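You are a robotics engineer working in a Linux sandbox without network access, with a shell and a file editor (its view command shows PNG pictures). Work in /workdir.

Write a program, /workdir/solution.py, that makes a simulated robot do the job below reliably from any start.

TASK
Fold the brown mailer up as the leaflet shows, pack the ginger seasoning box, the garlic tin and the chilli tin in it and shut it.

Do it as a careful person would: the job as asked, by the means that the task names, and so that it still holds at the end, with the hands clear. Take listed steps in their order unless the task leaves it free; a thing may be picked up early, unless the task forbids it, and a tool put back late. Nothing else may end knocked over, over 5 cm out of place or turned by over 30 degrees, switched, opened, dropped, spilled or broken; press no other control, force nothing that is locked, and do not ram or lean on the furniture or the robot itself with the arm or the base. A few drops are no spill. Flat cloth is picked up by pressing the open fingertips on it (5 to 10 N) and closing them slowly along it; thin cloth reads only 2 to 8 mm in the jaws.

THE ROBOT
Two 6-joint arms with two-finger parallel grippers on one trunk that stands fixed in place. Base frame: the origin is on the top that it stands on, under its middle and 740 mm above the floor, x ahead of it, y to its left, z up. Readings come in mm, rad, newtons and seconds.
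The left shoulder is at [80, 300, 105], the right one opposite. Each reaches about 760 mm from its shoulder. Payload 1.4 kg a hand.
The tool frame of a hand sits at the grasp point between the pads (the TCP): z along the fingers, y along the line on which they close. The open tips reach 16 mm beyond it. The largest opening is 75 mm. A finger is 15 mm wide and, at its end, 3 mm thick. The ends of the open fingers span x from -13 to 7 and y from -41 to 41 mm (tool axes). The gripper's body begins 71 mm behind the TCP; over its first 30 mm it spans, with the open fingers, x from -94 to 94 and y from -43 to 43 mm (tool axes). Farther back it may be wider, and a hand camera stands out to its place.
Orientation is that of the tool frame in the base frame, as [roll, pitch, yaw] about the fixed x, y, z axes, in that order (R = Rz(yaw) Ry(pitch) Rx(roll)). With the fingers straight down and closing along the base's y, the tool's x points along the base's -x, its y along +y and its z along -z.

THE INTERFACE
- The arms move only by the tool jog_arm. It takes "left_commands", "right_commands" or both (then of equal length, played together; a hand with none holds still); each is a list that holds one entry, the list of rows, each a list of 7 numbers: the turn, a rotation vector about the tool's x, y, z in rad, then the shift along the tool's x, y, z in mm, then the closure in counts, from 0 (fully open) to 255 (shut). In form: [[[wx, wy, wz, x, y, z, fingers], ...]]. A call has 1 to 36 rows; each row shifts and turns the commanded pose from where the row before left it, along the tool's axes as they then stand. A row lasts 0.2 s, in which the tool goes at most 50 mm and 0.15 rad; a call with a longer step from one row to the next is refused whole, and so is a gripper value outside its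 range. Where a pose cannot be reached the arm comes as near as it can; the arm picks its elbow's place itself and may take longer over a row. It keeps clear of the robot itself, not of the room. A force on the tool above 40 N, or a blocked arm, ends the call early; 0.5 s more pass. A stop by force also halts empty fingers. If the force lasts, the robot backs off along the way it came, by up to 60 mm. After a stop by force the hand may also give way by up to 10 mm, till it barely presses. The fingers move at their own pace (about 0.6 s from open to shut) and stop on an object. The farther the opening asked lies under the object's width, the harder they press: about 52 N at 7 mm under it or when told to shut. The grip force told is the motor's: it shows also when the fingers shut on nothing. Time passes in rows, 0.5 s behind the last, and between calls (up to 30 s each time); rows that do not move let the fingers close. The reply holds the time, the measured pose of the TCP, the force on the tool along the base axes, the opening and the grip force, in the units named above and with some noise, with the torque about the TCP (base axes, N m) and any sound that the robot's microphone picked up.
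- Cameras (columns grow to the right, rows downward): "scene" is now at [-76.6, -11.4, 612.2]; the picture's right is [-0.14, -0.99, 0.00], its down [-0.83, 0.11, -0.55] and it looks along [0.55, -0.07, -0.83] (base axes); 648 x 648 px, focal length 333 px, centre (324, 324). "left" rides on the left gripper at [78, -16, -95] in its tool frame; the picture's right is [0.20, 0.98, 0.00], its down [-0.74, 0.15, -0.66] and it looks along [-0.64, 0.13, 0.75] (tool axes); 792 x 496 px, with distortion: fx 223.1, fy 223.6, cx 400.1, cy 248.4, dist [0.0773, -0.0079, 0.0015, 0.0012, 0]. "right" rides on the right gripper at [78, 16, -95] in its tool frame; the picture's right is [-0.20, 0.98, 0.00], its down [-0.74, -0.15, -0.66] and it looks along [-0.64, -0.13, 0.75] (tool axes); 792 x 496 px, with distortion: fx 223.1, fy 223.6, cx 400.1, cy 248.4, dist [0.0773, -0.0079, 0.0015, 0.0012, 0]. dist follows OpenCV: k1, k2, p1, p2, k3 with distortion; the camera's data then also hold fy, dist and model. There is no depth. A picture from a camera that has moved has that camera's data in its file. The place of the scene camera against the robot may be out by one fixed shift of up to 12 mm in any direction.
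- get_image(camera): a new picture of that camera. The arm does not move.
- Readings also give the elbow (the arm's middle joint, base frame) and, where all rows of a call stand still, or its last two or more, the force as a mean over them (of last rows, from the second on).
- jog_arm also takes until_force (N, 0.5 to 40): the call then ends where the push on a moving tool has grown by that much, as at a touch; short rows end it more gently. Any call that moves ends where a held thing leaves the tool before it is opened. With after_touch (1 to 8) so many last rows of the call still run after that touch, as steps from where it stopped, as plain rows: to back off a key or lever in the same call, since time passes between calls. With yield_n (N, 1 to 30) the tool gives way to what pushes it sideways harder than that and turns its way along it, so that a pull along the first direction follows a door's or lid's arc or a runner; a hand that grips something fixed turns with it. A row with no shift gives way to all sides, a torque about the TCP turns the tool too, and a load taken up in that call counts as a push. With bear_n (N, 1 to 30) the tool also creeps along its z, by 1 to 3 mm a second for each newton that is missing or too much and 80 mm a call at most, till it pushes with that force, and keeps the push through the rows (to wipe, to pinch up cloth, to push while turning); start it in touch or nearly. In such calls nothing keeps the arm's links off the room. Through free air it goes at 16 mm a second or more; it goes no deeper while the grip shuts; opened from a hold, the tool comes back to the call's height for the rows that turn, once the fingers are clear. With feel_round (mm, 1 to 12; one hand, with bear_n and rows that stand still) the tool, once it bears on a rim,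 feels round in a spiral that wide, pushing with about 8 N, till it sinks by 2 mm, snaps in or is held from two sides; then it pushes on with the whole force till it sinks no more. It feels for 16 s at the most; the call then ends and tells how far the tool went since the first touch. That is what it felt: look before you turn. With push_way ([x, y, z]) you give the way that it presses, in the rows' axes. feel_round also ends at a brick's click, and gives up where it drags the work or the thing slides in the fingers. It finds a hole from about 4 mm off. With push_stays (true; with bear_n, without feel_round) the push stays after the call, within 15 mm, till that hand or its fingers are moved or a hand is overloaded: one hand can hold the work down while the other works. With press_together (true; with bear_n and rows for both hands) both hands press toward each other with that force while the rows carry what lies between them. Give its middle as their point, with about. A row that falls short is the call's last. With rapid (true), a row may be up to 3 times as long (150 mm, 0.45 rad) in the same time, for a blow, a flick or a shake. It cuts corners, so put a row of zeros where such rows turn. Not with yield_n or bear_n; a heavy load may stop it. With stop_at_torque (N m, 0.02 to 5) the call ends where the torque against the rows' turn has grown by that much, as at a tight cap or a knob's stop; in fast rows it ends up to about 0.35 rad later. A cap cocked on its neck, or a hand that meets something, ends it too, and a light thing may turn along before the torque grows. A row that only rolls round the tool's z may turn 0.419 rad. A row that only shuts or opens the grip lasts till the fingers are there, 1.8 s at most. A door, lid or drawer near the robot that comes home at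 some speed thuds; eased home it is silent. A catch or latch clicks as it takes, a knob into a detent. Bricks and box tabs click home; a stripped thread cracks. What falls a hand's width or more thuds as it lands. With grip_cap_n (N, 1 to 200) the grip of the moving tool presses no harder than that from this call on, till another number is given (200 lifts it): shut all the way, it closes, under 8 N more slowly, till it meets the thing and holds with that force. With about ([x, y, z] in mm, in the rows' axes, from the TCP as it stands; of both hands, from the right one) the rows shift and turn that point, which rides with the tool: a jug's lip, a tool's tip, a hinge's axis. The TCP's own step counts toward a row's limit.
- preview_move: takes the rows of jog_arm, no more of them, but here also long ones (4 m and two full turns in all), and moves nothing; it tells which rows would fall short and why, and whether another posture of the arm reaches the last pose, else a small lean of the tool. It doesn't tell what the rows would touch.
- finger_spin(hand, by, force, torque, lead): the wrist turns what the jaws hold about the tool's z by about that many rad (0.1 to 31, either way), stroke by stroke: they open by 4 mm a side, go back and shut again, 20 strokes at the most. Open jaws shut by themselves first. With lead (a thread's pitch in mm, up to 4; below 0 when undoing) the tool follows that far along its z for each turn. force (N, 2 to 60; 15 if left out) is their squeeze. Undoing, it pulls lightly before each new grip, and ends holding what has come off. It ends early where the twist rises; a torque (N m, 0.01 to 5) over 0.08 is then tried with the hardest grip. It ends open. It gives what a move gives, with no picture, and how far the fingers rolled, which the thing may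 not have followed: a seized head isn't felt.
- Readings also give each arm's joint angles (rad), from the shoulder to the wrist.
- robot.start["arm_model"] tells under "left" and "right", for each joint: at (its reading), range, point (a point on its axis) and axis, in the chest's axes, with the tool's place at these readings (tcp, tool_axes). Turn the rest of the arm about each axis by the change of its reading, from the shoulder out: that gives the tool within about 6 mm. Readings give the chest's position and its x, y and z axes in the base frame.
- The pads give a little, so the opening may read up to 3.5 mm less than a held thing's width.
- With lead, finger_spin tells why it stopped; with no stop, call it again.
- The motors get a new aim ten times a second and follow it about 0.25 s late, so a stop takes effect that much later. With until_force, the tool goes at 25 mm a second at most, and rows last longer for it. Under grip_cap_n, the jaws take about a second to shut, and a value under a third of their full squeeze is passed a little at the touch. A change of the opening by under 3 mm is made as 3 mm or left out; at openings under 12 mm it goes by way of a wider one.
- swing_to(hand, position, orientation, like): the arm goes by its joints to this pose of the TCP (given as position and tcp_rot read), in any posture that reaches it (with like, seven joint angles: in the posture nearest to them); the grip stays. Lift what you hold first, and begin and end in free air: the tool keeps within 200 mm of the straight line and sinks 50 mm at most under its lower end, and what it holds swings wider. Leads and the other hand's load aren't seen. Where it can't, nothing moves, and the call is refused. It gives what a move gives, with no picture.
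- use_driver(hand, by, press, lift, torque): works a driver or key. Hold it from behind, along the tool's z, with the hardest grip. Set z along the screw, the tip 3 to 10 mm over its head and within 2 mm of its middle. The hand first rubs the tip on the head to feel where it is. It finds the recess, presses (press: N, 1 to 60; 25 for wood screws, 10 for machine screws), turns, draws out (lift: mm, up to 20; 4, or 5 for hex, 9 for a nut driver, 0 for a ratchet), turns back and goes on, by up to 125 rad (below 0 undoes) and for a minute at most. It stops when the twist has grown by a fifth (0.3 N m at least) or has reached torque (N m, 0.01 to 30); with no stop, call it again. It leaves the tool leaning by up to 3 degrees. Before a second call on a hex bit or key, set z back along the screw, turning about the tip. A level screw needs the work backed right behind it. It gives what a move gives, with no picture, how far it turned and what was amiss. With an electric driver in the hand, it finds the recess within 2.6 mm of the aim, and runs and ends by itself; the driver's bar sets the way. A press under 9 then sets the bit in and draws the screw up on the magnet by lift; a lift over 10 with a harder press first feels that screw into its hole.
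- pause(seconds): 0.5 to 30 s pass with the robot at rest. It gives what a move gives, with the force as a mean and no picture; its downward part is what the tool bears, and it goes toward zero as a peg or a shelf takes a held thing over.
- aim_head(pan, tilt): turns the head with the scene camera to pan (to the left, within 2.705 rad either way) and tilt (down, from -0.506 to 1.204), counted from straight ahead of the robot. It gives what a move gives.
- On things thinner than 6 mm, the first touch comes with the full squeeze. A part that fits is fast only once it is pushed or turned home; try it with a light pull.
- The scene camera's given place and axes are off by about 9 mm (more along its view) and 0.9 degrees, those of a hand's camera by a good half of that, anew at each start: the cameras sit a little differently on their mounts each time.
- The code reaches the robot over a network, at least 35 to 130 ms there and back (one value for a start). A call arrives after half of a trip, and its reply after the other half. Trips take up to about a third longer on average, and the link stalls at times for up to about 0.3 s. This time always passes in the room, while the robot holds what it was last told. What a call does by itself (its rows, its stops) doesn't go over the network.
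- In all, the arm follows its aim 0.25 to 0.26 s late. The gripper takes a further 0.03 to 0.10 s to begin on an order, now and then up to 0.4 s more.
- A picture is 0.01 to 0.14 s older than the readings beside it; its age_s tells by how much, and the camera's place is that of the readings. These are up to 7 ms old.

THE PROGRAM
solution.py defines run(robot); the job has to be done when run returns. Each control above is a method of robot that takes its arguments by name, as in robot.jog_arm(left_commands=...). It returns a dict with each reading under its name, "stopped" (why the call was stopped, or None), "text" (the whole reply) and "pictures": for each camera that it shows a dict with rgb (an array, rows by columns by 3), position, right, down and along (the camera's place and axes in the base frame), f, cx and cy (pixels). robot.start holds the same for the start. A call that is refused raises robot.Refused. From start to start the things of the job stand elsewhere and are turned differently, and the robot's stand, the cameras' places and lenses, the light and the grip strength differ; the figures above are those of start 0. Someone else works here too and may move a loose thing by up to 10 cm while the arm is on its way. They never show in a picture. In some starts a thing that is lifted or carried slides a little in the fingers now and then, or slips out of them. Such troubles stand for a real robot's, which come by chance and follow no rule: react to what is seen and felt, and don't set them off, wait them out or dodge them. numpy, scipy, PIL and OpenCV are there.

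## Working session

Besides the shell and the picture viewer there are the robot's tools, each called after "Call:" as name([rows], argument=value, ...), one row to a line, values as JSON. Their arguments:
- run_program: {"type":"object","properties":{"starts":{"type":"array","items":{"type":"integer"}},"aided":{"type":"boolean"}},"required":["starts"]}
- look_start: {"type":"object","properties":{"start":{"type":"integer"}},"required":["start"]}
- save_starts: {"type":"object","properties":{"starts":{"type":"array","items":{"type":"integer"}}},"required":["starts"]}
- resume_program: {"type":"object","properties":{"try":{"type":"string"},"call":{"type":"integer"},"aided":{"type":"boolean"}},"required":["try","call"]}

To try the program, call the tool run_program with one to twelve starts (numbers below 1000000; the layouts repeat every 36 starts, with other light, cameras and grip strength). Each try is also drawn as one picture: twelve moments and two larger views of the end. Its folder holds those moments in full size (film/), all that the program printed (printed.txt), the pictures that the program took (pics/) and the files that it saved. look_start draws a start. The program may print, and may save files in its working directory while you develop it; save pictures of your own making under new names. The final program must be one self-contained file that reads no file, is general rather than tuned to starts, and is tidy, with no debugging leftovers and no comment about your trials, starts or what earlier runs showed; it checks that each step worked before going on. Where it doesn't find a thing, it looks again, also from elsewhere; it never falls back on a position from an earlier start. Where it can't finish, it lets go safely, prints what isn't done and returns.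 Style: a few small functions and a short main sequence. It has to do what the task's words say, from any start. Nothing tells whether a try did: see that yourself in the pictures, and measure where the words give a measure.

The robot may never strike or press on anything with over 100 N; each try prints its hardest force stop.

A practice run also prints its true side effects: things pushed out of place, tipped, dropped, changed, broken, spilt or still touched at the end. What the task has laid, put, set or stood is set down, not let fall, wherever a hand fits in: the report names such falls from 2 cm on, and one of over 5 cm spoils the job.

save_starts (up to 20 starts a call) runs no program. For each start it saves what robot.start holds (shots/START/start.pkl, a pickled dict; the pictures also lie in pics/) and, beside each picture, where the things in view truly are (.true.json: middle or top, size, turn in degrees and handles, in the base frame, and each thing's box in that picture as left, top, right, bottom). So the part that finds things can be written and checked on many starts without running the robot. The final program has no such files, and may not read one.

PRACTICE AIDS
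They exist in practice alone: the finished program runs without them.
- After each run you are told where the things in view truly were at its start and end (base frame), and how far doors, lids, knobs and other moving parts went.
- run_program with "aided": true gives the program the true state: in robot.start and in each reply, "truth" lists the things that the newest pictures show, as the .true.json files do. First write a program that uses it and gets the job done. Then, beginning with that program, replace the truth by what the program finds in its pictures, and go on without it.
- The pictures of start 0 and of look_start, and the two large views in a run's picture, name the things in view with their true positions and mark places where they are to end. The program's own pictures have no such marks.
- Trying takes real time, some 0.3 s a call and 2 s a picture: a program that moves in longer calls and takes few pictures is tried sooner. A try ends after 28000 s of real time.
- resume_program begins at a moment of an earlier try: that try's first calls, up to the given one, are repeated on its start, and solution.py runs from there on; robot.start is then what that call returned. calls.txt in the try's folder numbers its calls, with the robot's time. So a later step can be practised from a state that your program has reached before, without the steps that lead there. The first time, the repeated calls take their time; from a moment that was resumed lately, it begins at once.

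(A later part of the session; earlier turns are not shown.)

```bash
cd /workdir; wc -l src/*.py spy.py sim/*.py tools/*; cat src/a_geometry.py src/b_arm.py src/c_box.py
```

```text
   62 src/a_geometry.py
  131 src/b_arm.py
  136 src/c_box.py
  180 src/d_view.py
  193 src/e_rig.py
  341 src/f_skills.py
    2 src/z_dev.py
  110 spy.py
  231 sim/replica.py
   23 sim/selfcol.py
    2 tools/build.py
   21 tools/cam.py
    9 tools/crop.py
   45 tools/dry.py
    3 tools/lg.sh
   17 tools/m1.py
   16 tools/mont.py
   19 tools/side.py
   14 tools/top.py
   12 tools/tv.py
    8 tools/txt.py
   30 tools/v.py
 1605 total
"""Folds a roll-end mailer from its flat blank, packs three goods in it and shuts it."""
import re

import cv2
import numpy as np
from scipy.ndimage import map_coordinates
from scipy.spatial.transform import Rotation

# ---------------------------------------------------------------- geometry

X, Y, Z = np.eye(3)
HANDS = ('left', 'right')
SIDE = {'left': 1, 'right': -1}
OTHER = {'left': 'right', 'right': 'left'}


class Failed(Exception):
    """A step did not work and the job cannot go on."""


def vec(*a):
    return np.array(a, float)


def unit(v):
    return v / (np.linalg.norm(v, axis=-1, keepdims=True) + 1e-12)


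def rot(v):
    return cv2.Rodrigues(np.asarray(v, float))[0]


def turn(axis, degrees):
    return rot(axis * np.radians(degrees))


def log(R):
    return Rotation.from_matrix(R).as_rotvec()


def heading(degrees):
    return turn(Z, degrees)[:, 0]


def frame(z, x):
    """Tool axes with the fingers along z and the camera side toward x."""
    z = unit(z)
    y = unit(np.cross(z, x))
    return np.column_stack([np.cross(y, z), y, z])


def solve(residuals, x, scales, robust=slice(None)):
    """Gauss-Newton steps; residuals beyond the scale of a step count for little."""
    for scale in scales:
        r = residuals(x)
        J = np.stack([(residuals(x + d * 1e-3) - r) / 1e-3 for d in np.eye(len(x))], 1)
        w = np.ones(len(r))
        w[robust] = 1 / (1 + (r[robust] / scale) ** 2)
        x = x - np.linalg.solve(J.T @ (J * w[:, None]), J.T @ (w * r))
    return x


# ---------------------------------------------------------------- the arms

Q_LOW = vec(-2.58, -1.535, 0.035, -1.535, 0.035, -2.059)
Q_HIGH = vec(3.01, 2.059, 3.054, 1.535, 3.106, 2.059)
WRIST = vec(-44, 0, -166.3)
UPPER, FORE, FORE_BEND, LINK = 264.0, np.hypot(245, 60), np.arctan2(60, 245), 74.0
FRICTION = np.radians([0.12, 0.2, 0.15, 0.45, 0.55, 0.55])
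STIFFNESS = vec(250, 330, 330, 16, 15, 9) * 1000
SAG = 0.2
# Expected size of an arm's errors: joint zeros (deg), tool place at the start (mm), camera mount (mm, deg).
ARM_ERROR = vec(0.8, 0.8, 0.8, 4, 4, 4, 2.5, 2.5, 2.5, 4, 4, 4, 0.6, 0.6, 0.6)


def base_of(hand):
    return vec(60, 300 * SIDE[hand], 105)


def ik(hand, p, R):
    """Joint angles for a tool pose, and the least room to a limit (rad; below 0: out of reach)."""
    w = p + R @ WRIST - base_of(hand)
    yaw = np.arctan2(w[1], w[0])
    out, across = vec(np.cos(yaw), np.sin(yaw), 0), vec(-np.sin(yaw), np.cos(yaw), 0)
    z = R[:, 2]
    pitch = np.arctan2(-z[2], z @ out)
    link = out * np.cos(pitch) - Z * np.sin(pitch)
    a, b = (w - LINK * link) @ out - 20, (w - LINK * link)[2]
    r = np.hypot(a, b)
    bend = np.arccos(np.clip((r * r - UPPER ** 2 - FORE ** 2) / (2 * UPPER * FORE), -1, 1))
    q2 = np.arctan2(a, b) - np.arctan2(FORE * np.sin(bend), UPPER + FORE * np.cos(bend))
    q3 = bend + FORE_BEND
    q4 = (pitch - q2 - q3 + 1.5 * np.pi) % (2 * np.pi) - np.pi
    x0 = np.cross(across, link)
    roll = np.arctan2(R[:, 0] @ np.cross(z, x0), R[:, 0] @ x0)
    s = -SIDE[hand]
    q = vec(s * yaw, q2, q3, q4, np.pi / 2 - s * np.arcsin(np.clip(z @ across, -1, 1)), s * roll)
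    return q, min((q - Q_LOW).min(), (Q_HIGH - q).min(), (UPPER + FORE - 8 - r) / 50)


def fk(hand, q):
    """Tool pose for joint angles, and the places of shoulder, elbow and the two wrist joints."""
    s = -SIDE[hand]
    R = rot(Z * s * q[0])
    shoulder = base_of(hand) + R @ X * 20
    R = R @ rot(Y * q[1])
    elbow = shoulder + R @ Z * UPPER
    R = R @ rot(Y * (q[2] - np.pi / 2))
    pitch = elbow + R @ vec(245, 0, 60)
    R = R @ rot(Y * q[3])
    wrist = pitch + R @ X * LINK
    R = R @ rot(-Z * s * (q[4] - np.pi / 2)) @ rot(X * s * q[5]) @ rot(Y * np.pi / 2)
    return wrist - R @ WRIST, R, (shoulder, elbow, pitch, wrist)


class Arm:
    """One arm: its readings, what it was last told, and how its true pose differs from the readings."""

    def __init__(self, hand, start):
        self.hand = hand
        self.read(start)
        self.first = self.q
        self.set_error(np.zeros(15))
        self.forget_aim()
        self.opening = 75.0 if self.gap > 73 else self.gap
        picture = start['pictures'][hand]
        p, R = self.told
        self.mount = (R.T @ (vec(*picture['position']) - p),
                      np.array([picture[k] for k in ('right', 'down', 'along')]) @ R)

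    def read(self, reply):
        self.gap = reply[self.hand + '_finger_gap']
        self.force = vec(*reply[self.hand + '_wrist_force'])
        self.reading = (vec(*reply[self.hand + '_position']),
                        Rotation.from_euler('xyz', reply[self.hand + '_tcp_rot']).as_matrix())
        self.q = ik(self.hand, *self.reading)[0]

    def set_error(self, error):
        self.error = error
        self.zero = np.radians(error[:6])
        self.shift = (fk(self.hand, self.first)[0] - fk(self.hand, self.first + self.zero)[0]
                      + error[6:9] - 2.5 * Z)

    def forget_aim(self):
        self.told, self.aim, self.slack = self.reading, self.q, False
        self.lead, self.trim = np.zeros(6), np.zeros(6)

    def pose(self, q=None):
        p, R, _ = fk(self.hand, (self.q if q is None else q) + self.zero)
        return p + self.shift, R

    @property
    def goal(self):
        return (*self.pose(self.aim), self.opening)

    def joints(self, p, R):
        q, room = ik(self.hand, p - self.shift, R)
        q = q - self.zero
        return q, min((q - Q_LOW).min(), (Q_HIGH - q).min(), room + 0.1)

    def pressing(self, goal, force, point):
        """What to ask of the soft joints so that the hand stays at a goal while it pushes at a point."""
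        p, R, opening = goal
        q, lever = self.joints(p, R)[0], R.T @ (point - p)
        moved = np.array([a + A @ lever for a, A in map(self.pose, q + 1e-4 * np.eye(6))])
        p, R = self.pose(q + (moved - point) @ force * 1e4 / STIFFNESS)
        return p + SAG * force[2] * Z, R, opening

    def camera_in_tool(self):
        return self.mount[0] + self.error[9:12], self.mount[1] @ rot(np.radians(self.error[12:]))

    def camera(self, q=None):
        """Place of the hand camera and its axes (rows: right, down, along)."""
        (p, R), (place, axes) = self.pose(q), self.camera_in_tool()
        return p + R @ place, axes @ R.T

    def row(self, q, opening):
        """The jog row to the joint angles q, led by the friction of each joint."""
        self.lead = np.clip(self.lead + 4 * (q - self.aim), -FRICTION, FRICTION)
        (p0, R0), (p, R, _) = self.told, fk(self.hand, q + self.lead + self.trim)
        spin, shift = log(R0.T @ R), R0.T @ (p - p0)
        step = np.r_[spin, shift] / max(1, np.linalg.norm(spin) / 0.148, np.linalg.norm(shift) / 49)
        self.told, self.aim, self.opening = (p0 + R0 @ step[3:], R0 @ rot(step[:3])), q, opening
        return [*map(float, step), int(round(np.clip(255 * (1 - opening / 75), 0, 255)))]

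    def balls(self):
        """Spheres (middle, radius) that hold the arm down to the gripper's body."""
        shoulder, elbow, pitch, wrist = fk(self.hand, self.q)[2]
        p, R = self.pose()
        chain = [shoulder * vec(1, 1, 0), shoulder, elbow, pitch, wrist, p + R @ vec(-44, 0, -75)]
        return [(a + (b - a) * s, 48) for a, b in zip(chain, chain[1:]) for s in np.linspace(0, 1, 9)]


# ---------------------------------------------------------------- the mailer
# Flat coordinates in mm: u toward the front wall, v along it, origin in the middle of the base.

CARD = 3.0


def mirrored(half):
    return half + [(u, -v) for u, v in half[::-1]]


def make_panels():
    """Each panel as (parent, point on its crease, way from the crease to its free edge, outline)."""
    panels = {
        'base': (None, (0, 0), (1, 0), mirrored([(56.5, 98.3), (-56.5, 98.3)])),
        'front': ('base', (56.5, 0), (1, 0),
                  mirrored([(110, 3), (113, 8), (120, 10), (120, 96.3), (56.5, 96.3)])),
        'back': ('base', (-56.5, 0), (-1, 0), mirrored([(-56.5, 96.3), (-119.5, 96.3)])),
        'lid': ('back', (-119.5, 0), (-1, 0), mirrored([(-119.5, 87.4), (-230, 87.4)])),
        'tuck': ('lid', (-230, 0), (-1, 0), mirrored([(-230, 82.7), (-264, 82.7), (-280, 78), (-287, 63)])),
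    }
    ear = [(59.6, 95), (118, 95), (116.3, 123), (102, 148.2), (62.5, 148.2), (59.6, 146)]
    wing = [(-122.7, 87.4), (-128.5, 106), (-136, 116), (-152.4, 130.8), (-170, 141.7), (-204.6, 141.7),
            (-224, 87.4)]
    edge = [(51, 230.4), (41.7, 230.4), (39.7, 233.1), (19.9, 233.1), (17.9, 230.4)]
    for s, name in ((1, '+'), (-1, '-')):
        parts = {
            'front ear': ('front', 95, ear),
            'back ear': ('back', 95, [(-u, v) for u, v in ear]),
            'outer': ('base', 98.3, [(58.1, 98.3), (58.1, 161.3), (-58.1, 161.3), (-58.1, 98.3)]),
            'top': ('outer' + name, 161.3, [(54.2, 161.3), (54.2, 168.2), (-54.2, 168.2), (-54.2, 161.3)]),
            'inner': ('top' + name, 168.2,
                      [(54.2, 168.2)] + edge + [(-u, v) for u, v in edge[::-1]] + [(-54.2, 168.2)]),
            'wing': ('lid', 87.4, wing)}
        for part, (parent, crease, outline) in parts.items():
            panels[part + name] = (parent, (0, s * crease), (0, s), [(u, s * v) for u, v in outline])
    return {name: (parent, vec(*point, CARD / 2), vec(*way, 0), np.array(outline, float))
            for name, (parent, point, way, outline) in panels.items()}


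PANELS = make_panels()
NAMES = list(PANELS)
SLOTS = [np.array([(u - 11.8, v - 2.6), (u + 11.8, v - 2.6), (u + 11.8, v + 2.6), (u - 11.8, v + 2.6)])
         for u in (-29.9, 29.9) for v in (-92.4, 92.4)]


def panel_map():
    """The index of the panel at each mm of the flat blank, from (-300, -250) on; -1 where there is none."""
    labels = np.full((450, 500), -1, np.int32)
    for label, outline in [*enumerate(p[3] for p in PANELS.values()), *((-1, slot) for slot in SLOTS)]:
        cv2.fillPoly(labels, [np.int32((outline[:, ::-1] + (250, 300)) * 16)], label, shift=4)
    return labels


def edge_points():
    """Points along all edges: place, tangent, outward normal, panel, and whether the edge is a crease."""
    rows = []
    for index, outline, hole in [*((i, p[3], 1) for i, p in enumerate(PANELS.values())),
                                 *((0, slot, -1) for slot in SLOTS)]:
        _, point, way, _ = PANELS[NAMES[index]]
        ahead = np.roll(outline, -1, 0)
        sense = hole * np.sign(np.sum(outline[:, 0] * ahead[:, 1] - outline[:, 1] * ahead[:, 0]))
        for a, b in zip(outline, ahead):
            length = np.linalg.norm(b - a)
            t = (b - a) / max(length, 1e-6)
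            n = sense * vec(t[1], -t[0])
            count = int(length / (5 if hole > 0 else 3))
            for s in (np.arange(count) + 0.5) / max(count, 1):
                p = a + (b - a) * s
                crease = index > 0 and abs((p - point[:2]) @ way[:2]) < 0.1
                child = hole > 0 and any(parent == NAMES[index] and abs((p - q[:2]) @ w[:2]) < 2
                                         for parent, q, w, _ in PANELS.values())
                if not child:
                    rows.append([*p, CARD / 2, *t, 0, *n, 0, index, crease])
    rows = np.array(rows)
    return rows[:, :3], rows[:, 3:6], rows[:, 6:9], rows[:, 9].astype(int), rows[:, 10] > 0


LABELS = panel_map()
EDGE_PLACE, EDGE_TANGENT, EDGE_NORMAL, EDGE_PANEL, EDGE_CREASE = edge_points()


class Box:
    """The mailer's state: x, y, heading of its front and the angle of each crease (mm, degrees)."""

    def __init__(self, x, y, front):
        self.state = np.r_[x, y, front, np.zeros(len(NAMES) - 1)]

    def __getitem__(self, name):
        return self.state[2 + NAMES.index(name)]

    def __setitem__(self, name, angle):
        self.state[2 + NAMES.index(name)] = angle

    @property
    def middle(self):
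        return vec(*self.state[:2], 0)

    def bent(self, angles):
        """A copy with some creases at other angles."""
        other = Box(0, 0, 0)
        other.state = self.state.copy()
        for name, angle in angles.items():
            other[name] = angle
        return other

    def at(self, u, v, z, panel='base'):
        """Where a point of the flat blank now is; z is 0 on a panel's outer face."""
        R, t = (part[NAMES.index(panel)] for part in panel_poses(self.state))
        return t + R @ vec(u, v, z)

    def way(self, u, v, z, panel='base'):
        return unit(self.at(u, v, z, panel) - self.at(0, 0, 0, panel))


def panel_poses(state):
    """Rotation and shift of each panel from flat coordinates into the base frame."""
    Rs, ts = [turn(Z, state[2])], [vec(*state[:2], 0)]
    for (parent, point, way, _), angle in zip(list(PANELS.values())[1:], state[3:]):
        i, R = NAMES.index(parent), turn(vec(way[1], -way[0], 0), angle)
        Rs.append(Rs[i] @ R)
        ts.append(ts[i] + Rs[i] @ (point - R @ point))
    return np.array(Rs), np.array(ts)


def card_along(poses, origin, points, skip):
    """For rays from origin through points, the share of the way at which they first meet card."""
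    Rs, ts = poses
    o = np.einsum('pji,pj->pi', Rs, origin - ts)
    d = np.einsum('pji,nj->npi', Rs, points - origin)
    s = (CARD / 2 - o[:, 2]) / np.where(abs(d[..., 2]) < 1e-9, 1e-9, d[..., 2])
    cell = np.clip(o[:, :2] + d[..., :2] * s[..., None] + (300.5, 250.5), 0, (449, 499)).astype(int)
    index = np.arange(len(Rs))
    hit = (LABELS[cell[..., 0], cell[..., 1]] == index) & (s > 0) & (index != skip[:, None])
    return np.where(hit, s, np.inf).min(1)
```

```bash
cd /workdir; cat src/d_view.py src/e_rig.py
```

```text
# ---------------------------------------------------------------- seeing

FINGER = np.array([(8, -1, 18), (8, 5, 18), (-15, -1, 10), (9, 1, -70), (9, 28, -70), (9, 27, -50),
                   (-70, 1, -55), (-70, 27, -55)], float)
BODY = np.array([(x, y, z) for x in (-90, 8) for y in (-50, 50) for z in (-110, -60)], float)
MAST = [(vec(-z / 4, 0, z), 55 if z < 40 else 30) for z in range(0, 400, 25)]


class View:
    """A picture with its camera's pose, and a mask of what the robot itself hides in it."""

    def __init__(self, picture, place, axes, arms=()):
        self.rgb, self.place, self.axes = picture['rgb'], place, axes
        self.f = vec(picture['f'], picture.get('fy', picture['f']))
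        self.centre = vec(picture['cx'], picture['cy'])
        self.lens = picture.get('dist', np.zeros(5))
        smooth = cv2.GaussianBlur(self.rgb.astype(np.float32), (0, 0), 0.7)
        self.light = np.log(smooth.sum(2) + 30)
        brown = smooth[..., 0] - smooth[..., 2]
        self.brown = brown / max(np.percentile(brown, 95), 25)
        self.hidden = np.zeros(self.rgb.shape[:2], np.uint8)
        self.hide(MAST + [ball for arm in arms for ball in arm.balls()], arms)

    def project(self, points, place=None, axes=None):
        local = (points - (self.place if place is None else place)) @ (self.axes if axes is None else axes).T
        x, y = (local[..., i] / np.maximum(local[..., 2], 1e-3) for i in (0, 1))
        k1, k2, p1, p2, _ = self.lens
        r2 = np.minimum(x * x + y * y, 5.0)
        k = 1 + k1 * r2 + k2 * r2 * r2
        return np.stack([x * k + 2 * p1 * x * y + p2 * (r2 + 2 * x * x),
                         y * k + p1 * (r2 + 2 * y * y) + 2 * p2 * x * y], -1).clip(-9, 9) * self.f + self.centre

    def hide(self, balls, arms):
        shapes = [middle + radius * unit(np.array([(x, y, z) for x in (-1, 0, 1) for y in (-1, 0, 1)
                                                   for z in (-1, 0, 1)], float))
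                  for middle, radius in balls if np.linalg.norm(middle - self.place) > 150]
        for arm in arms:
            p, R = arm.pose()
            shapes += [p + part @ R.T for part in
                       (BODY, *((FINGER + Y * arm.gap / 2) * (1, s, 1) for s in (1, -1)))]
        for corners in shapes:
            if ((corners - self.place) @ self.axes[2]).min() > 5:
                cv2.fillConvexPoly(self.hidden, cv2.convexHull(np.int32(self.project(corners))), 1)
        self.hidden = cv2.dilate(self.hidden, np.ones((7, 7)))

    def shows(self, points, pixels):
        inside = ((pixels > 3) & (pixels < vec(*self.hidden.shape[::-1]) - 4)).all(-1)
        return (inside & ((points - self.place) @ self.axes[2] > 20)
                & (self.sample(self.hidden, pixels, 0) == 0))

    @staticmethod
    def sample(image, pixels, order=1):
        return map_coordinates(image, [pixels[..., 1], pixels[..., 0]], order=order, mode='nearest')


def outline(view, state, chosen=slice(None)):
    """The box's visible edges in a view: panel, flat place, pixel, outward normal, and card behind or not."""
    poses = Rs, ts = panel_poses(state)
    panel, crease = EDGE_PANEL[chosen], EDGE_CREASE[chosen]
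    R = Rs[panel]
    place, tangent, normal = (np.einsum('nij,nj->ni', R, a[chosen])
                              for a in (EDGE_PLACE, EDGE_TANGENT, EDGE_NORMAL))
    place += ts[panel]
    sight = unit(view.place - place)
    facing, side = (sight * R[:, :, 2]).sum(1), (sight * normal).sum(1)
    flat = EDGE_PLACE[chosen] - Z * (CARD / 2 * np.sign(facing * side))[:, None]
    edge = np.einsum('nij,nj->ni', R, flat) + ts[panel]
    across = unit(np.cross(tangent, sight))
    across *= np.sign((across * normal).sum(1, keepdims=True) + 1e-9)
    pixel = view.project(edge)
    along = unit(view.project(edge + 0.5 * tangent) - pixel)[:, ::-1] * (1, -1)
    along *= np.sign(((view.project(edge + 0.5 * across) - pixel) * along).sum(1, keepdims=True) + 1e-9)
    distance = np.linalg.norm(view.place - place, axis=1)
    beyond = card_along(poses, view.place, edge + 2.5 * across, panel)
    seen = (view.shows(edge, pixel) & ((card_along(poses, view.place, edge - across, panel) - 1) * distance > -4)
            & (abs(beyond - 1) * distance > 6) & (abs((tangent * sight).sum(1)) < 0.95)
            & (~crease | (state[2 + panel] > 30)))
    return panel[seen], flat[seen], pixel[seen], along[seen], np.isfinite(beyond)[seen]


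def edge_strength(view, pixel, normal, on_card, reach):
    """How much the picture looks like an edge of the card at each step along the normals."""
    steps = np.arange(-reach - 1, reach + 1.01, 0.5)
    at = pixel[:, None] + steps[:, None] * normal[:, None]
    brown, light = view.sample(view.brown, at), view.sample(view.light, at)
    strength = np.where(on_card[:, None], 2 * abs(light[:, :-4] - light[:, 4:]), brown[:, :-4] - brown[:, 4:])
    return steps[2:-2], strength * (view.sample(view.hidden, at[:, 2:-2], 0) == 0)


def match_edges(view, state, reach):
    """Visible edge points with the pixel at which the picture shows them, and how many were looked for."""
    panel, flat, pixel, normal, on_card = outline(view, state)
    steps, strength = edge_strength(view, pixel, normal, on_card, reach)
    best = np.clip((strength * np.exp(-0.8 * (steps / reach) ** 2)).argmax(1), 1, len(steps) - 2)
    a, b, c = (strength[np.arange(len(best)), best + k] for k in (-1, 0, 1))
    offset = steps[best] + 0.5 * np.clip(0.5 * (a - c) / (a - 2 * b + c - 1e-6), -1, 1)
    found = b > 0.12
    return panel[found], flat[found], (pixel + offset[:, None] * normal)[found], normal[found], len(found)


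def fit(views, state, spread, camera_spread, reaches):
    """Fits the box's state and each camera's pose to the edges in the views.

    The spreads tell how far each may be off. Gives the state and the share of edge points that match."""
    free = np.flatnonzero(spread)
    poses = [(view.place, view.axes) for view in views]
    scale = np.r_[spread[free], np.tile(np.repeat(camera_spread, 3), len(views))]
    x, start = np.zeros(len(scale)), state.copy()

    def unpack(x):
        now = start.copy()
        now[free] += x[:len(free)]
        return now, [(place + d[:3], axes @ rot(np.radians(d[3:])))
                     for (place, axes), d in zip(poses, x[len(free):].reshape(-1, 6))]

    def residuals(x):
        now, cameras = unpack(x)
        Rs, ts = panel_poses(now)
        return np.concatenate([x / scale] + [
            0.5 * ((view.project(np.einsum('nij,nj->ni', Rs[panel], flat) + ts[panel], *camera) - pixel)
                   * normal).sum(1)
            for view, camera, (panel, flat, pixel, normal, _) in zip(views, cameras, matches)])

    for reach in reaches:
        matches = [match_edges(view, state, reach) for view in views]
        x = solve(residuals, x, (reach / 4, max(reach / 12, 0.3)), slice(len(x), None))
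        state, cameras = unpack(x)
        for view, camera in zip(views, cameras):
            view.place, view.axes = camera
    good = np.sum(abs(residuals(x)[len(x):]) < 0.6)
    return state, good / max(sum(m[4] for m in matches), 1), good


def table_map(view, height, step=5.0):
    """The picture laid on a level plane: the points, their colours and whether each is in sight."""
    x, y = np.meshgrid(np.arange(-200, 620, step), np.arange(-700, 760, step), indexing='ij')
    points = np.dstack([x, y, 0 * x + height])
    pixels = view.project(points)
    colours = cv2.remap(view.rgb, *np.float32(pixels).transpose(2, 0, 1), cv2.INTER_LINEAR)
    return points, np.float32(colours), view.shows(points, pixels)


def warmth(colours):
    return (colours[..., 0] - colours[..., 2]) / (colours.sum(-1) + 20)


def best_placing(evidence, points, shape, headings):
    """Lays a shape (a square mask about its origin) over a map: best score, place and heading."""
    found, middle = [], (len(shape) - 1) / 2
    for degrees in headings:
        turned = cv2.warpAffine(shape, cv2.getRotationMatrix2D((middle, middle), degrees, 1), shape.shape)
        ring = cv2.dilate(turned, np.ones((9, 9))) - turned
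        kernel = turned / turned.sum() - ring / ring.sum()
        score = cv2.filter2D(evidence, -1, kernel, borderType=cv2.BORDER_CONSTANT)
        found.append((score.max(), *points.reshape(-1, 3)[score.argmax(), :2], degrees))
    return max(found)


def find_blank(view):
    """The flat blank in a picture of the scene camera, or None."""
    points, colours, seen = table_map(view, CARD)
    warm = warmth(colours)
    warm -= np.median(warm[seen & (abs(points[..., 0] - 150) < 150)].clip(max=np.percentile(warm[seen], 40)))
    shape = np.float32(np.pad(LABELS >= 0, ((25, 176), (75, 76)))[::5, ::5])
    evidence = np.float32((np.clip(warm / 0.15, 0, 1) - 0.5) * seen)
    _, *placing = best_placing(evidence, points, shape, range(-180, 180, 4))
    box = Box(*placing)
    box.state, share, _ = fit([view], box.state, np.r_[60, 60, 20, np.zeros(16)], (9, 0.9), (10, 6, 4, 3))
    return box if share > 0.6 else None


def find_table_edge(view):
    """The x of the table's front edge, where its grey gives way to the warmer floor."""
    points, colours, seen = table_map(view, 0, 2.0)
    warm = np.where(seen & (abs(points[..., 1] + 30) < 420), warmth(colours), np.nan)
    rows = np.flatnonzero(abs(points[:, 0, 0] - 400) < 130)
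    steps = [np.nanmedian(warm[i + 1:i + 6].mean(0) - warm[i - 5:i].mean(0)) for i in rows]
    return points[rows[np.nanargmax(steps)], 0, 0]


# ---------------------------------------------------------------- moving

TIP = 16.0
OPEN, SHUT = 75.0, 0.0


def lean(toward, degrees, camera):
    """Tool axes: fingers down with the camera on the given side, then leant to point toward a way."""
    return turn(unit(np.cross(toward, Z)), degrees) @ frame(-Z, camera)


def tip_at(point, R, opening, finger=0):
    """The goal that puts one fingertip (+1, -1: on that side of the tool's y; 0: their middle) at a point."""
    return point - R @ vec(0, finger * opening / 2, TIP), R, opening


class Rig:
    """The robot, moved in true poses."""

    def __init__(self, robot):
        self.robot = robot
        self.arms = {hand: Arm(hand, robot.start) for hand in HANDS}
        self.sightings = []
        self.clicks = 0

    def take(self, reply):
        for arm in self.arms.values():
            arm.read(reply)
        self.clicks += reply['text'].count('click')
        return reply

    def play(self, plans, hold=0, **options):
        """Runs each hand's list of (joint angles, opening). Gives why it ended early, or None."""
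        done, count = 0, max(map(len, plans.values())) + hold
        while done < count:
            batch = range(done, min(done + 36, count))
            slack = {hand: [(arm.aim, arm.opening)] for hand, arm in self.arms.items() if arm.slack}
            rows = {hand + '_commands': [[self.arms[hand].row(*plan[min(i, len(plan) - 1)]) for i in batch]]
                    for hand, plan in {**slack, **plans}.items()}
            reply = self.take(self.robot.jog_arm(**rows, **options))
            stopped, done = reply['stopped'], batch.stop
            for arm in self.arms.values():
                arm.slack = bool(stopped)
                if stopped:
                    arm.told = arm.reading
            if stopped and 'left the tool' in stopped:
                row = re.search(r'row (\d+)', stopped)
                done = min(batch.start + int(row[1]) if row else done, count - 1)
            elif stopped or 'out of reach' in reply['text']:
                for hand in plans:
                    self.arms[hand].forget_aim()
                return stopped or 'out of reach'
        return None

    def move(self, paths, pace=30, **options):
        """Takes each hand through its goals (place, axes, opening) in straight lines, pace mm to a row."""
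        plans = {hand: [] for hand in paths}
        last = {hand: self.arms[hand].goal for hand in paths}
        for goals in zip(*paths.values()):
            steps = {hand: (p - last[hand][0], log(last[hand][1].T @ R), opening - last[hand][2])
                     for hand, (p, R, opening) in zip(paths, goals)}
            count = 1 + int(max(max(np.linalg.norm(shift), 330 * np.linalg.norm(spin), abs(change) / 2)
                                for shift, spin, change in steps.values()) / pace)
            for hand, (shift, spin, change) in steps.items():
                p, R, opening = last[hand]
                for s in np.arange(1, count + 1) / count:
                    q, room = self.arms[hand].joints(p + shift * s, R @ rot(spin * s))
                    if room < 0:
                        raise Failed(f'the {hand} arm cannot reach {np.round(p + shift * s)}')
                    plans[hand].append((q, opening + change * s))
            last = dict(zip(paths, goals))
        return self.play(plans, **options)

    def swing(self, goals, floor=60):
        """Takes each hand to its goal by its joints, with the tool no lower than floor on the way."""
        plans = {}
        for hand, (p, R, opening) in goals.items():
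            arm = self.arms[hand]
            q, room = arm.joints(p, R)
            if room < 0:
                raise Failed(f'the {hand} arm cannot reach {np.round(p)}')
            arm.trim = arm.trim / 2
            low = min(floor, p[2], arm.goal[0][2])
            plans[hand], last = [], arm.goal
            fine = [arm.pose(arm.aim + (q - arm.aim) * s) for s in np.linspace(0, 1, 150)]
            for place, axes in fine:
                place[2] = max(place[2], low)
            for (place, axes), (ahead, then) in zip(fine, fine[1:]):
                if np.linalg.norm(ahead - last[0]) > 40 or np.linalg.norm(log(then.T @ last[1])) > 0.115:
                    plans[hand].append((arm.joints(place, axes)[0], opening))
                    last = place, axes
            plans[hand].append((q, opening))
        return self.play(plans, hold=1)

    def reach(self, hand, goals, tolerance, pace=30):
        """Moves a hand through free air, and pushes its joints the last bit to their aim."""
        arm = self.arms[hand]
        self.move({hand: goals}, pace, hold=2)
        for _ in range(3):
            (p, R), (aim, axes, _) = arm.pose(), arm.goal
            if np.linalg.norm(p - aim + TIP * (R - axes)[:, 2]) < tolerance:
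                break
            arm.trim = np.clip(arm.trim + 0.8 * (arm.aim - arm.q), -0.03, 0.03)
            self.play({hand: [(arm.aim, arm.opening)]}, hold=1)

    def choose(self, hand, paths):
        """The first of some paths that the arm can follow without meeting the robot."""
        arm = self.arms[hand]
        for goals in paths:
            joints, room = zip(*(arm.joints(p, R) for p, R, _ in goals))
            if min(room) > 0.04:
                poses = [arm.told] + [fk(hand, q)[:2] for q in joints]
                rows = [[*map(float, log(R0.T @ R)), *map(float, R0.T @ (p - p0)), 128]
                        for (p0, R0), (p, R) in zip(poses, poses[1:])]
                if self.robot.preview_move(**{hand + '_commands': [rows]})['text'].startswith('every'):
                    return goals
        raise Failed(f'the {hand} arm finds no way to reach the place')

    def view(self, camera):
        picture = self.robot.get_image(camera=camera)['pictures'][camera]
        if camera in HANDS:
            return View(picture, *self.arms[camera].camera(), self.arms.values())
        axes = np.array([picture[k] for k in ('right', 'down', 'along')])
        return View(picture, vec(*picture['position']), axes, self.arms.values())

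    def aim_head(self, point):
        self.take(self.robot.aim_head(pan=float(np.arctan2(point[1], point[0] + 100)), tilt=float(
            np.clip(np.arctan2(610, np.hypot(point[0] + 80, point[1])), 0, 1.2))))

    def park(self, *hands):
        self.swing({hand: (vec(300, 300 * SIDE[hand], 300), lean(X, 45, -X), OPEN) for hand in hands}, 150)


# ---------------------------------------------------------------- calibrating

def survey_poses(arm, box, count):
    """Poses with widely differing wrist angles from which the hand camera sees the blank."""
    random, found = np.random.default_rng(0), []
    for _ in range(4000):
        p = box.middle + random.uniform((-90, -160, 80), (120, 160, 190))
        R = lean(heading(random.uniform(0, 360)), random.uniform(0, 48), heading(random.uniform(0, 360)))
        q, room = arm.joints(p, R)
        place, axes = arm.camera(q)
        wrist = p + R @ WRIST
        if (room > 0.2 and q[1] > -0.2 and axes[2, 2] < -0.5 and wrist[1] * SIDE[arm.hand] > -60
                and min(np.hypot(*point[:2]) for point in (p, place, wrist)) > 160
                and np.hypot(*(wrist - base_of(arm.hand))[:2]) > 170
                and np.linalg.norm(place - axes[2] * place[2] / axes[2, 2] - box.middle) < 110):
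            found.append((q, (p, R, OPEN)))
    chosen = found[:1]
    while found and len(chosen) < count:
        chosen.append(max(found, key=lambda a: min(np.linalg.norm(a[0] - b[0]) for b in chosen)))
    return [goal for _, goal in sorted(chosen, key=lambda a: a[0][5])]


def adjust(rig, box):
    """Fits both arms' errors and the blank's place to where the hand cameras found themselves."""
    places = 1 + max(sighting[0] for sighting in rig.sightings)

    def residuals(x):
        for arm, error in zip(rig.arms.values(), x[:30].reshape(2, 15)):
            arm.set_error(error)
        parts = [x[:30] / np.tile(ARM_ERROR, 2)]
        for index, hand, q, state, place, axes in rig.sightings:
            shift = x[30 + 3 * index:][:3]
            middle, R = vec(*state[:2], 0), turn(Z, shift[2])
            p, A = rig.arms[hand].camera(q)
            parts += [(middle + R @ (place - middle) + vec(*shift[:2], 0) - p) / 0.9,
                      np.degrees(log(A.T @ axes @ R.T)) / 0.3]
        return np.concatenate(parts + [x[30:] / 50])

    x = solve(residuals, np.zeros(30 + 3 * places), (100, 10, 4, 2, 2), slice(30, None))
    box.state[:3] = rig.sightings[-1][3][:3] + x[-3:]
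    return np.median(abs(residuals(x)[30:]))


def calibrate(rig, box, hands, count=7):
    """Looks at the flat blank from several poses of each hand, to learn the arms' errors and its place."""
    index = 1 + max((sighting[0] for sighting in rig.sightings), default=-1)
    for hand in hands:
        before = len(rig.sightings)
        for goal in survey_poses(rig.arms[hand], box, count):
            rig.swing({hand: goal}, 80)
            view = rig.view(hand)
            _, share, matched = fit([view], box.state, np.zeros(19), (20, 5), (30, 25, 15, 15, 8, 4, 2.5))
            if share > 0.6 and matched > 80:
                rig.sightings.append((index, hand, rig.arms[hand].q, box.state.copy(), view.place, view.axes))
        rig.park(hand)
        if len(rig.sightings) < before + count // 2:
            raise Failed(f'the {hand} camera does not see the blank well enough')
    return adjust(rig, box)
```

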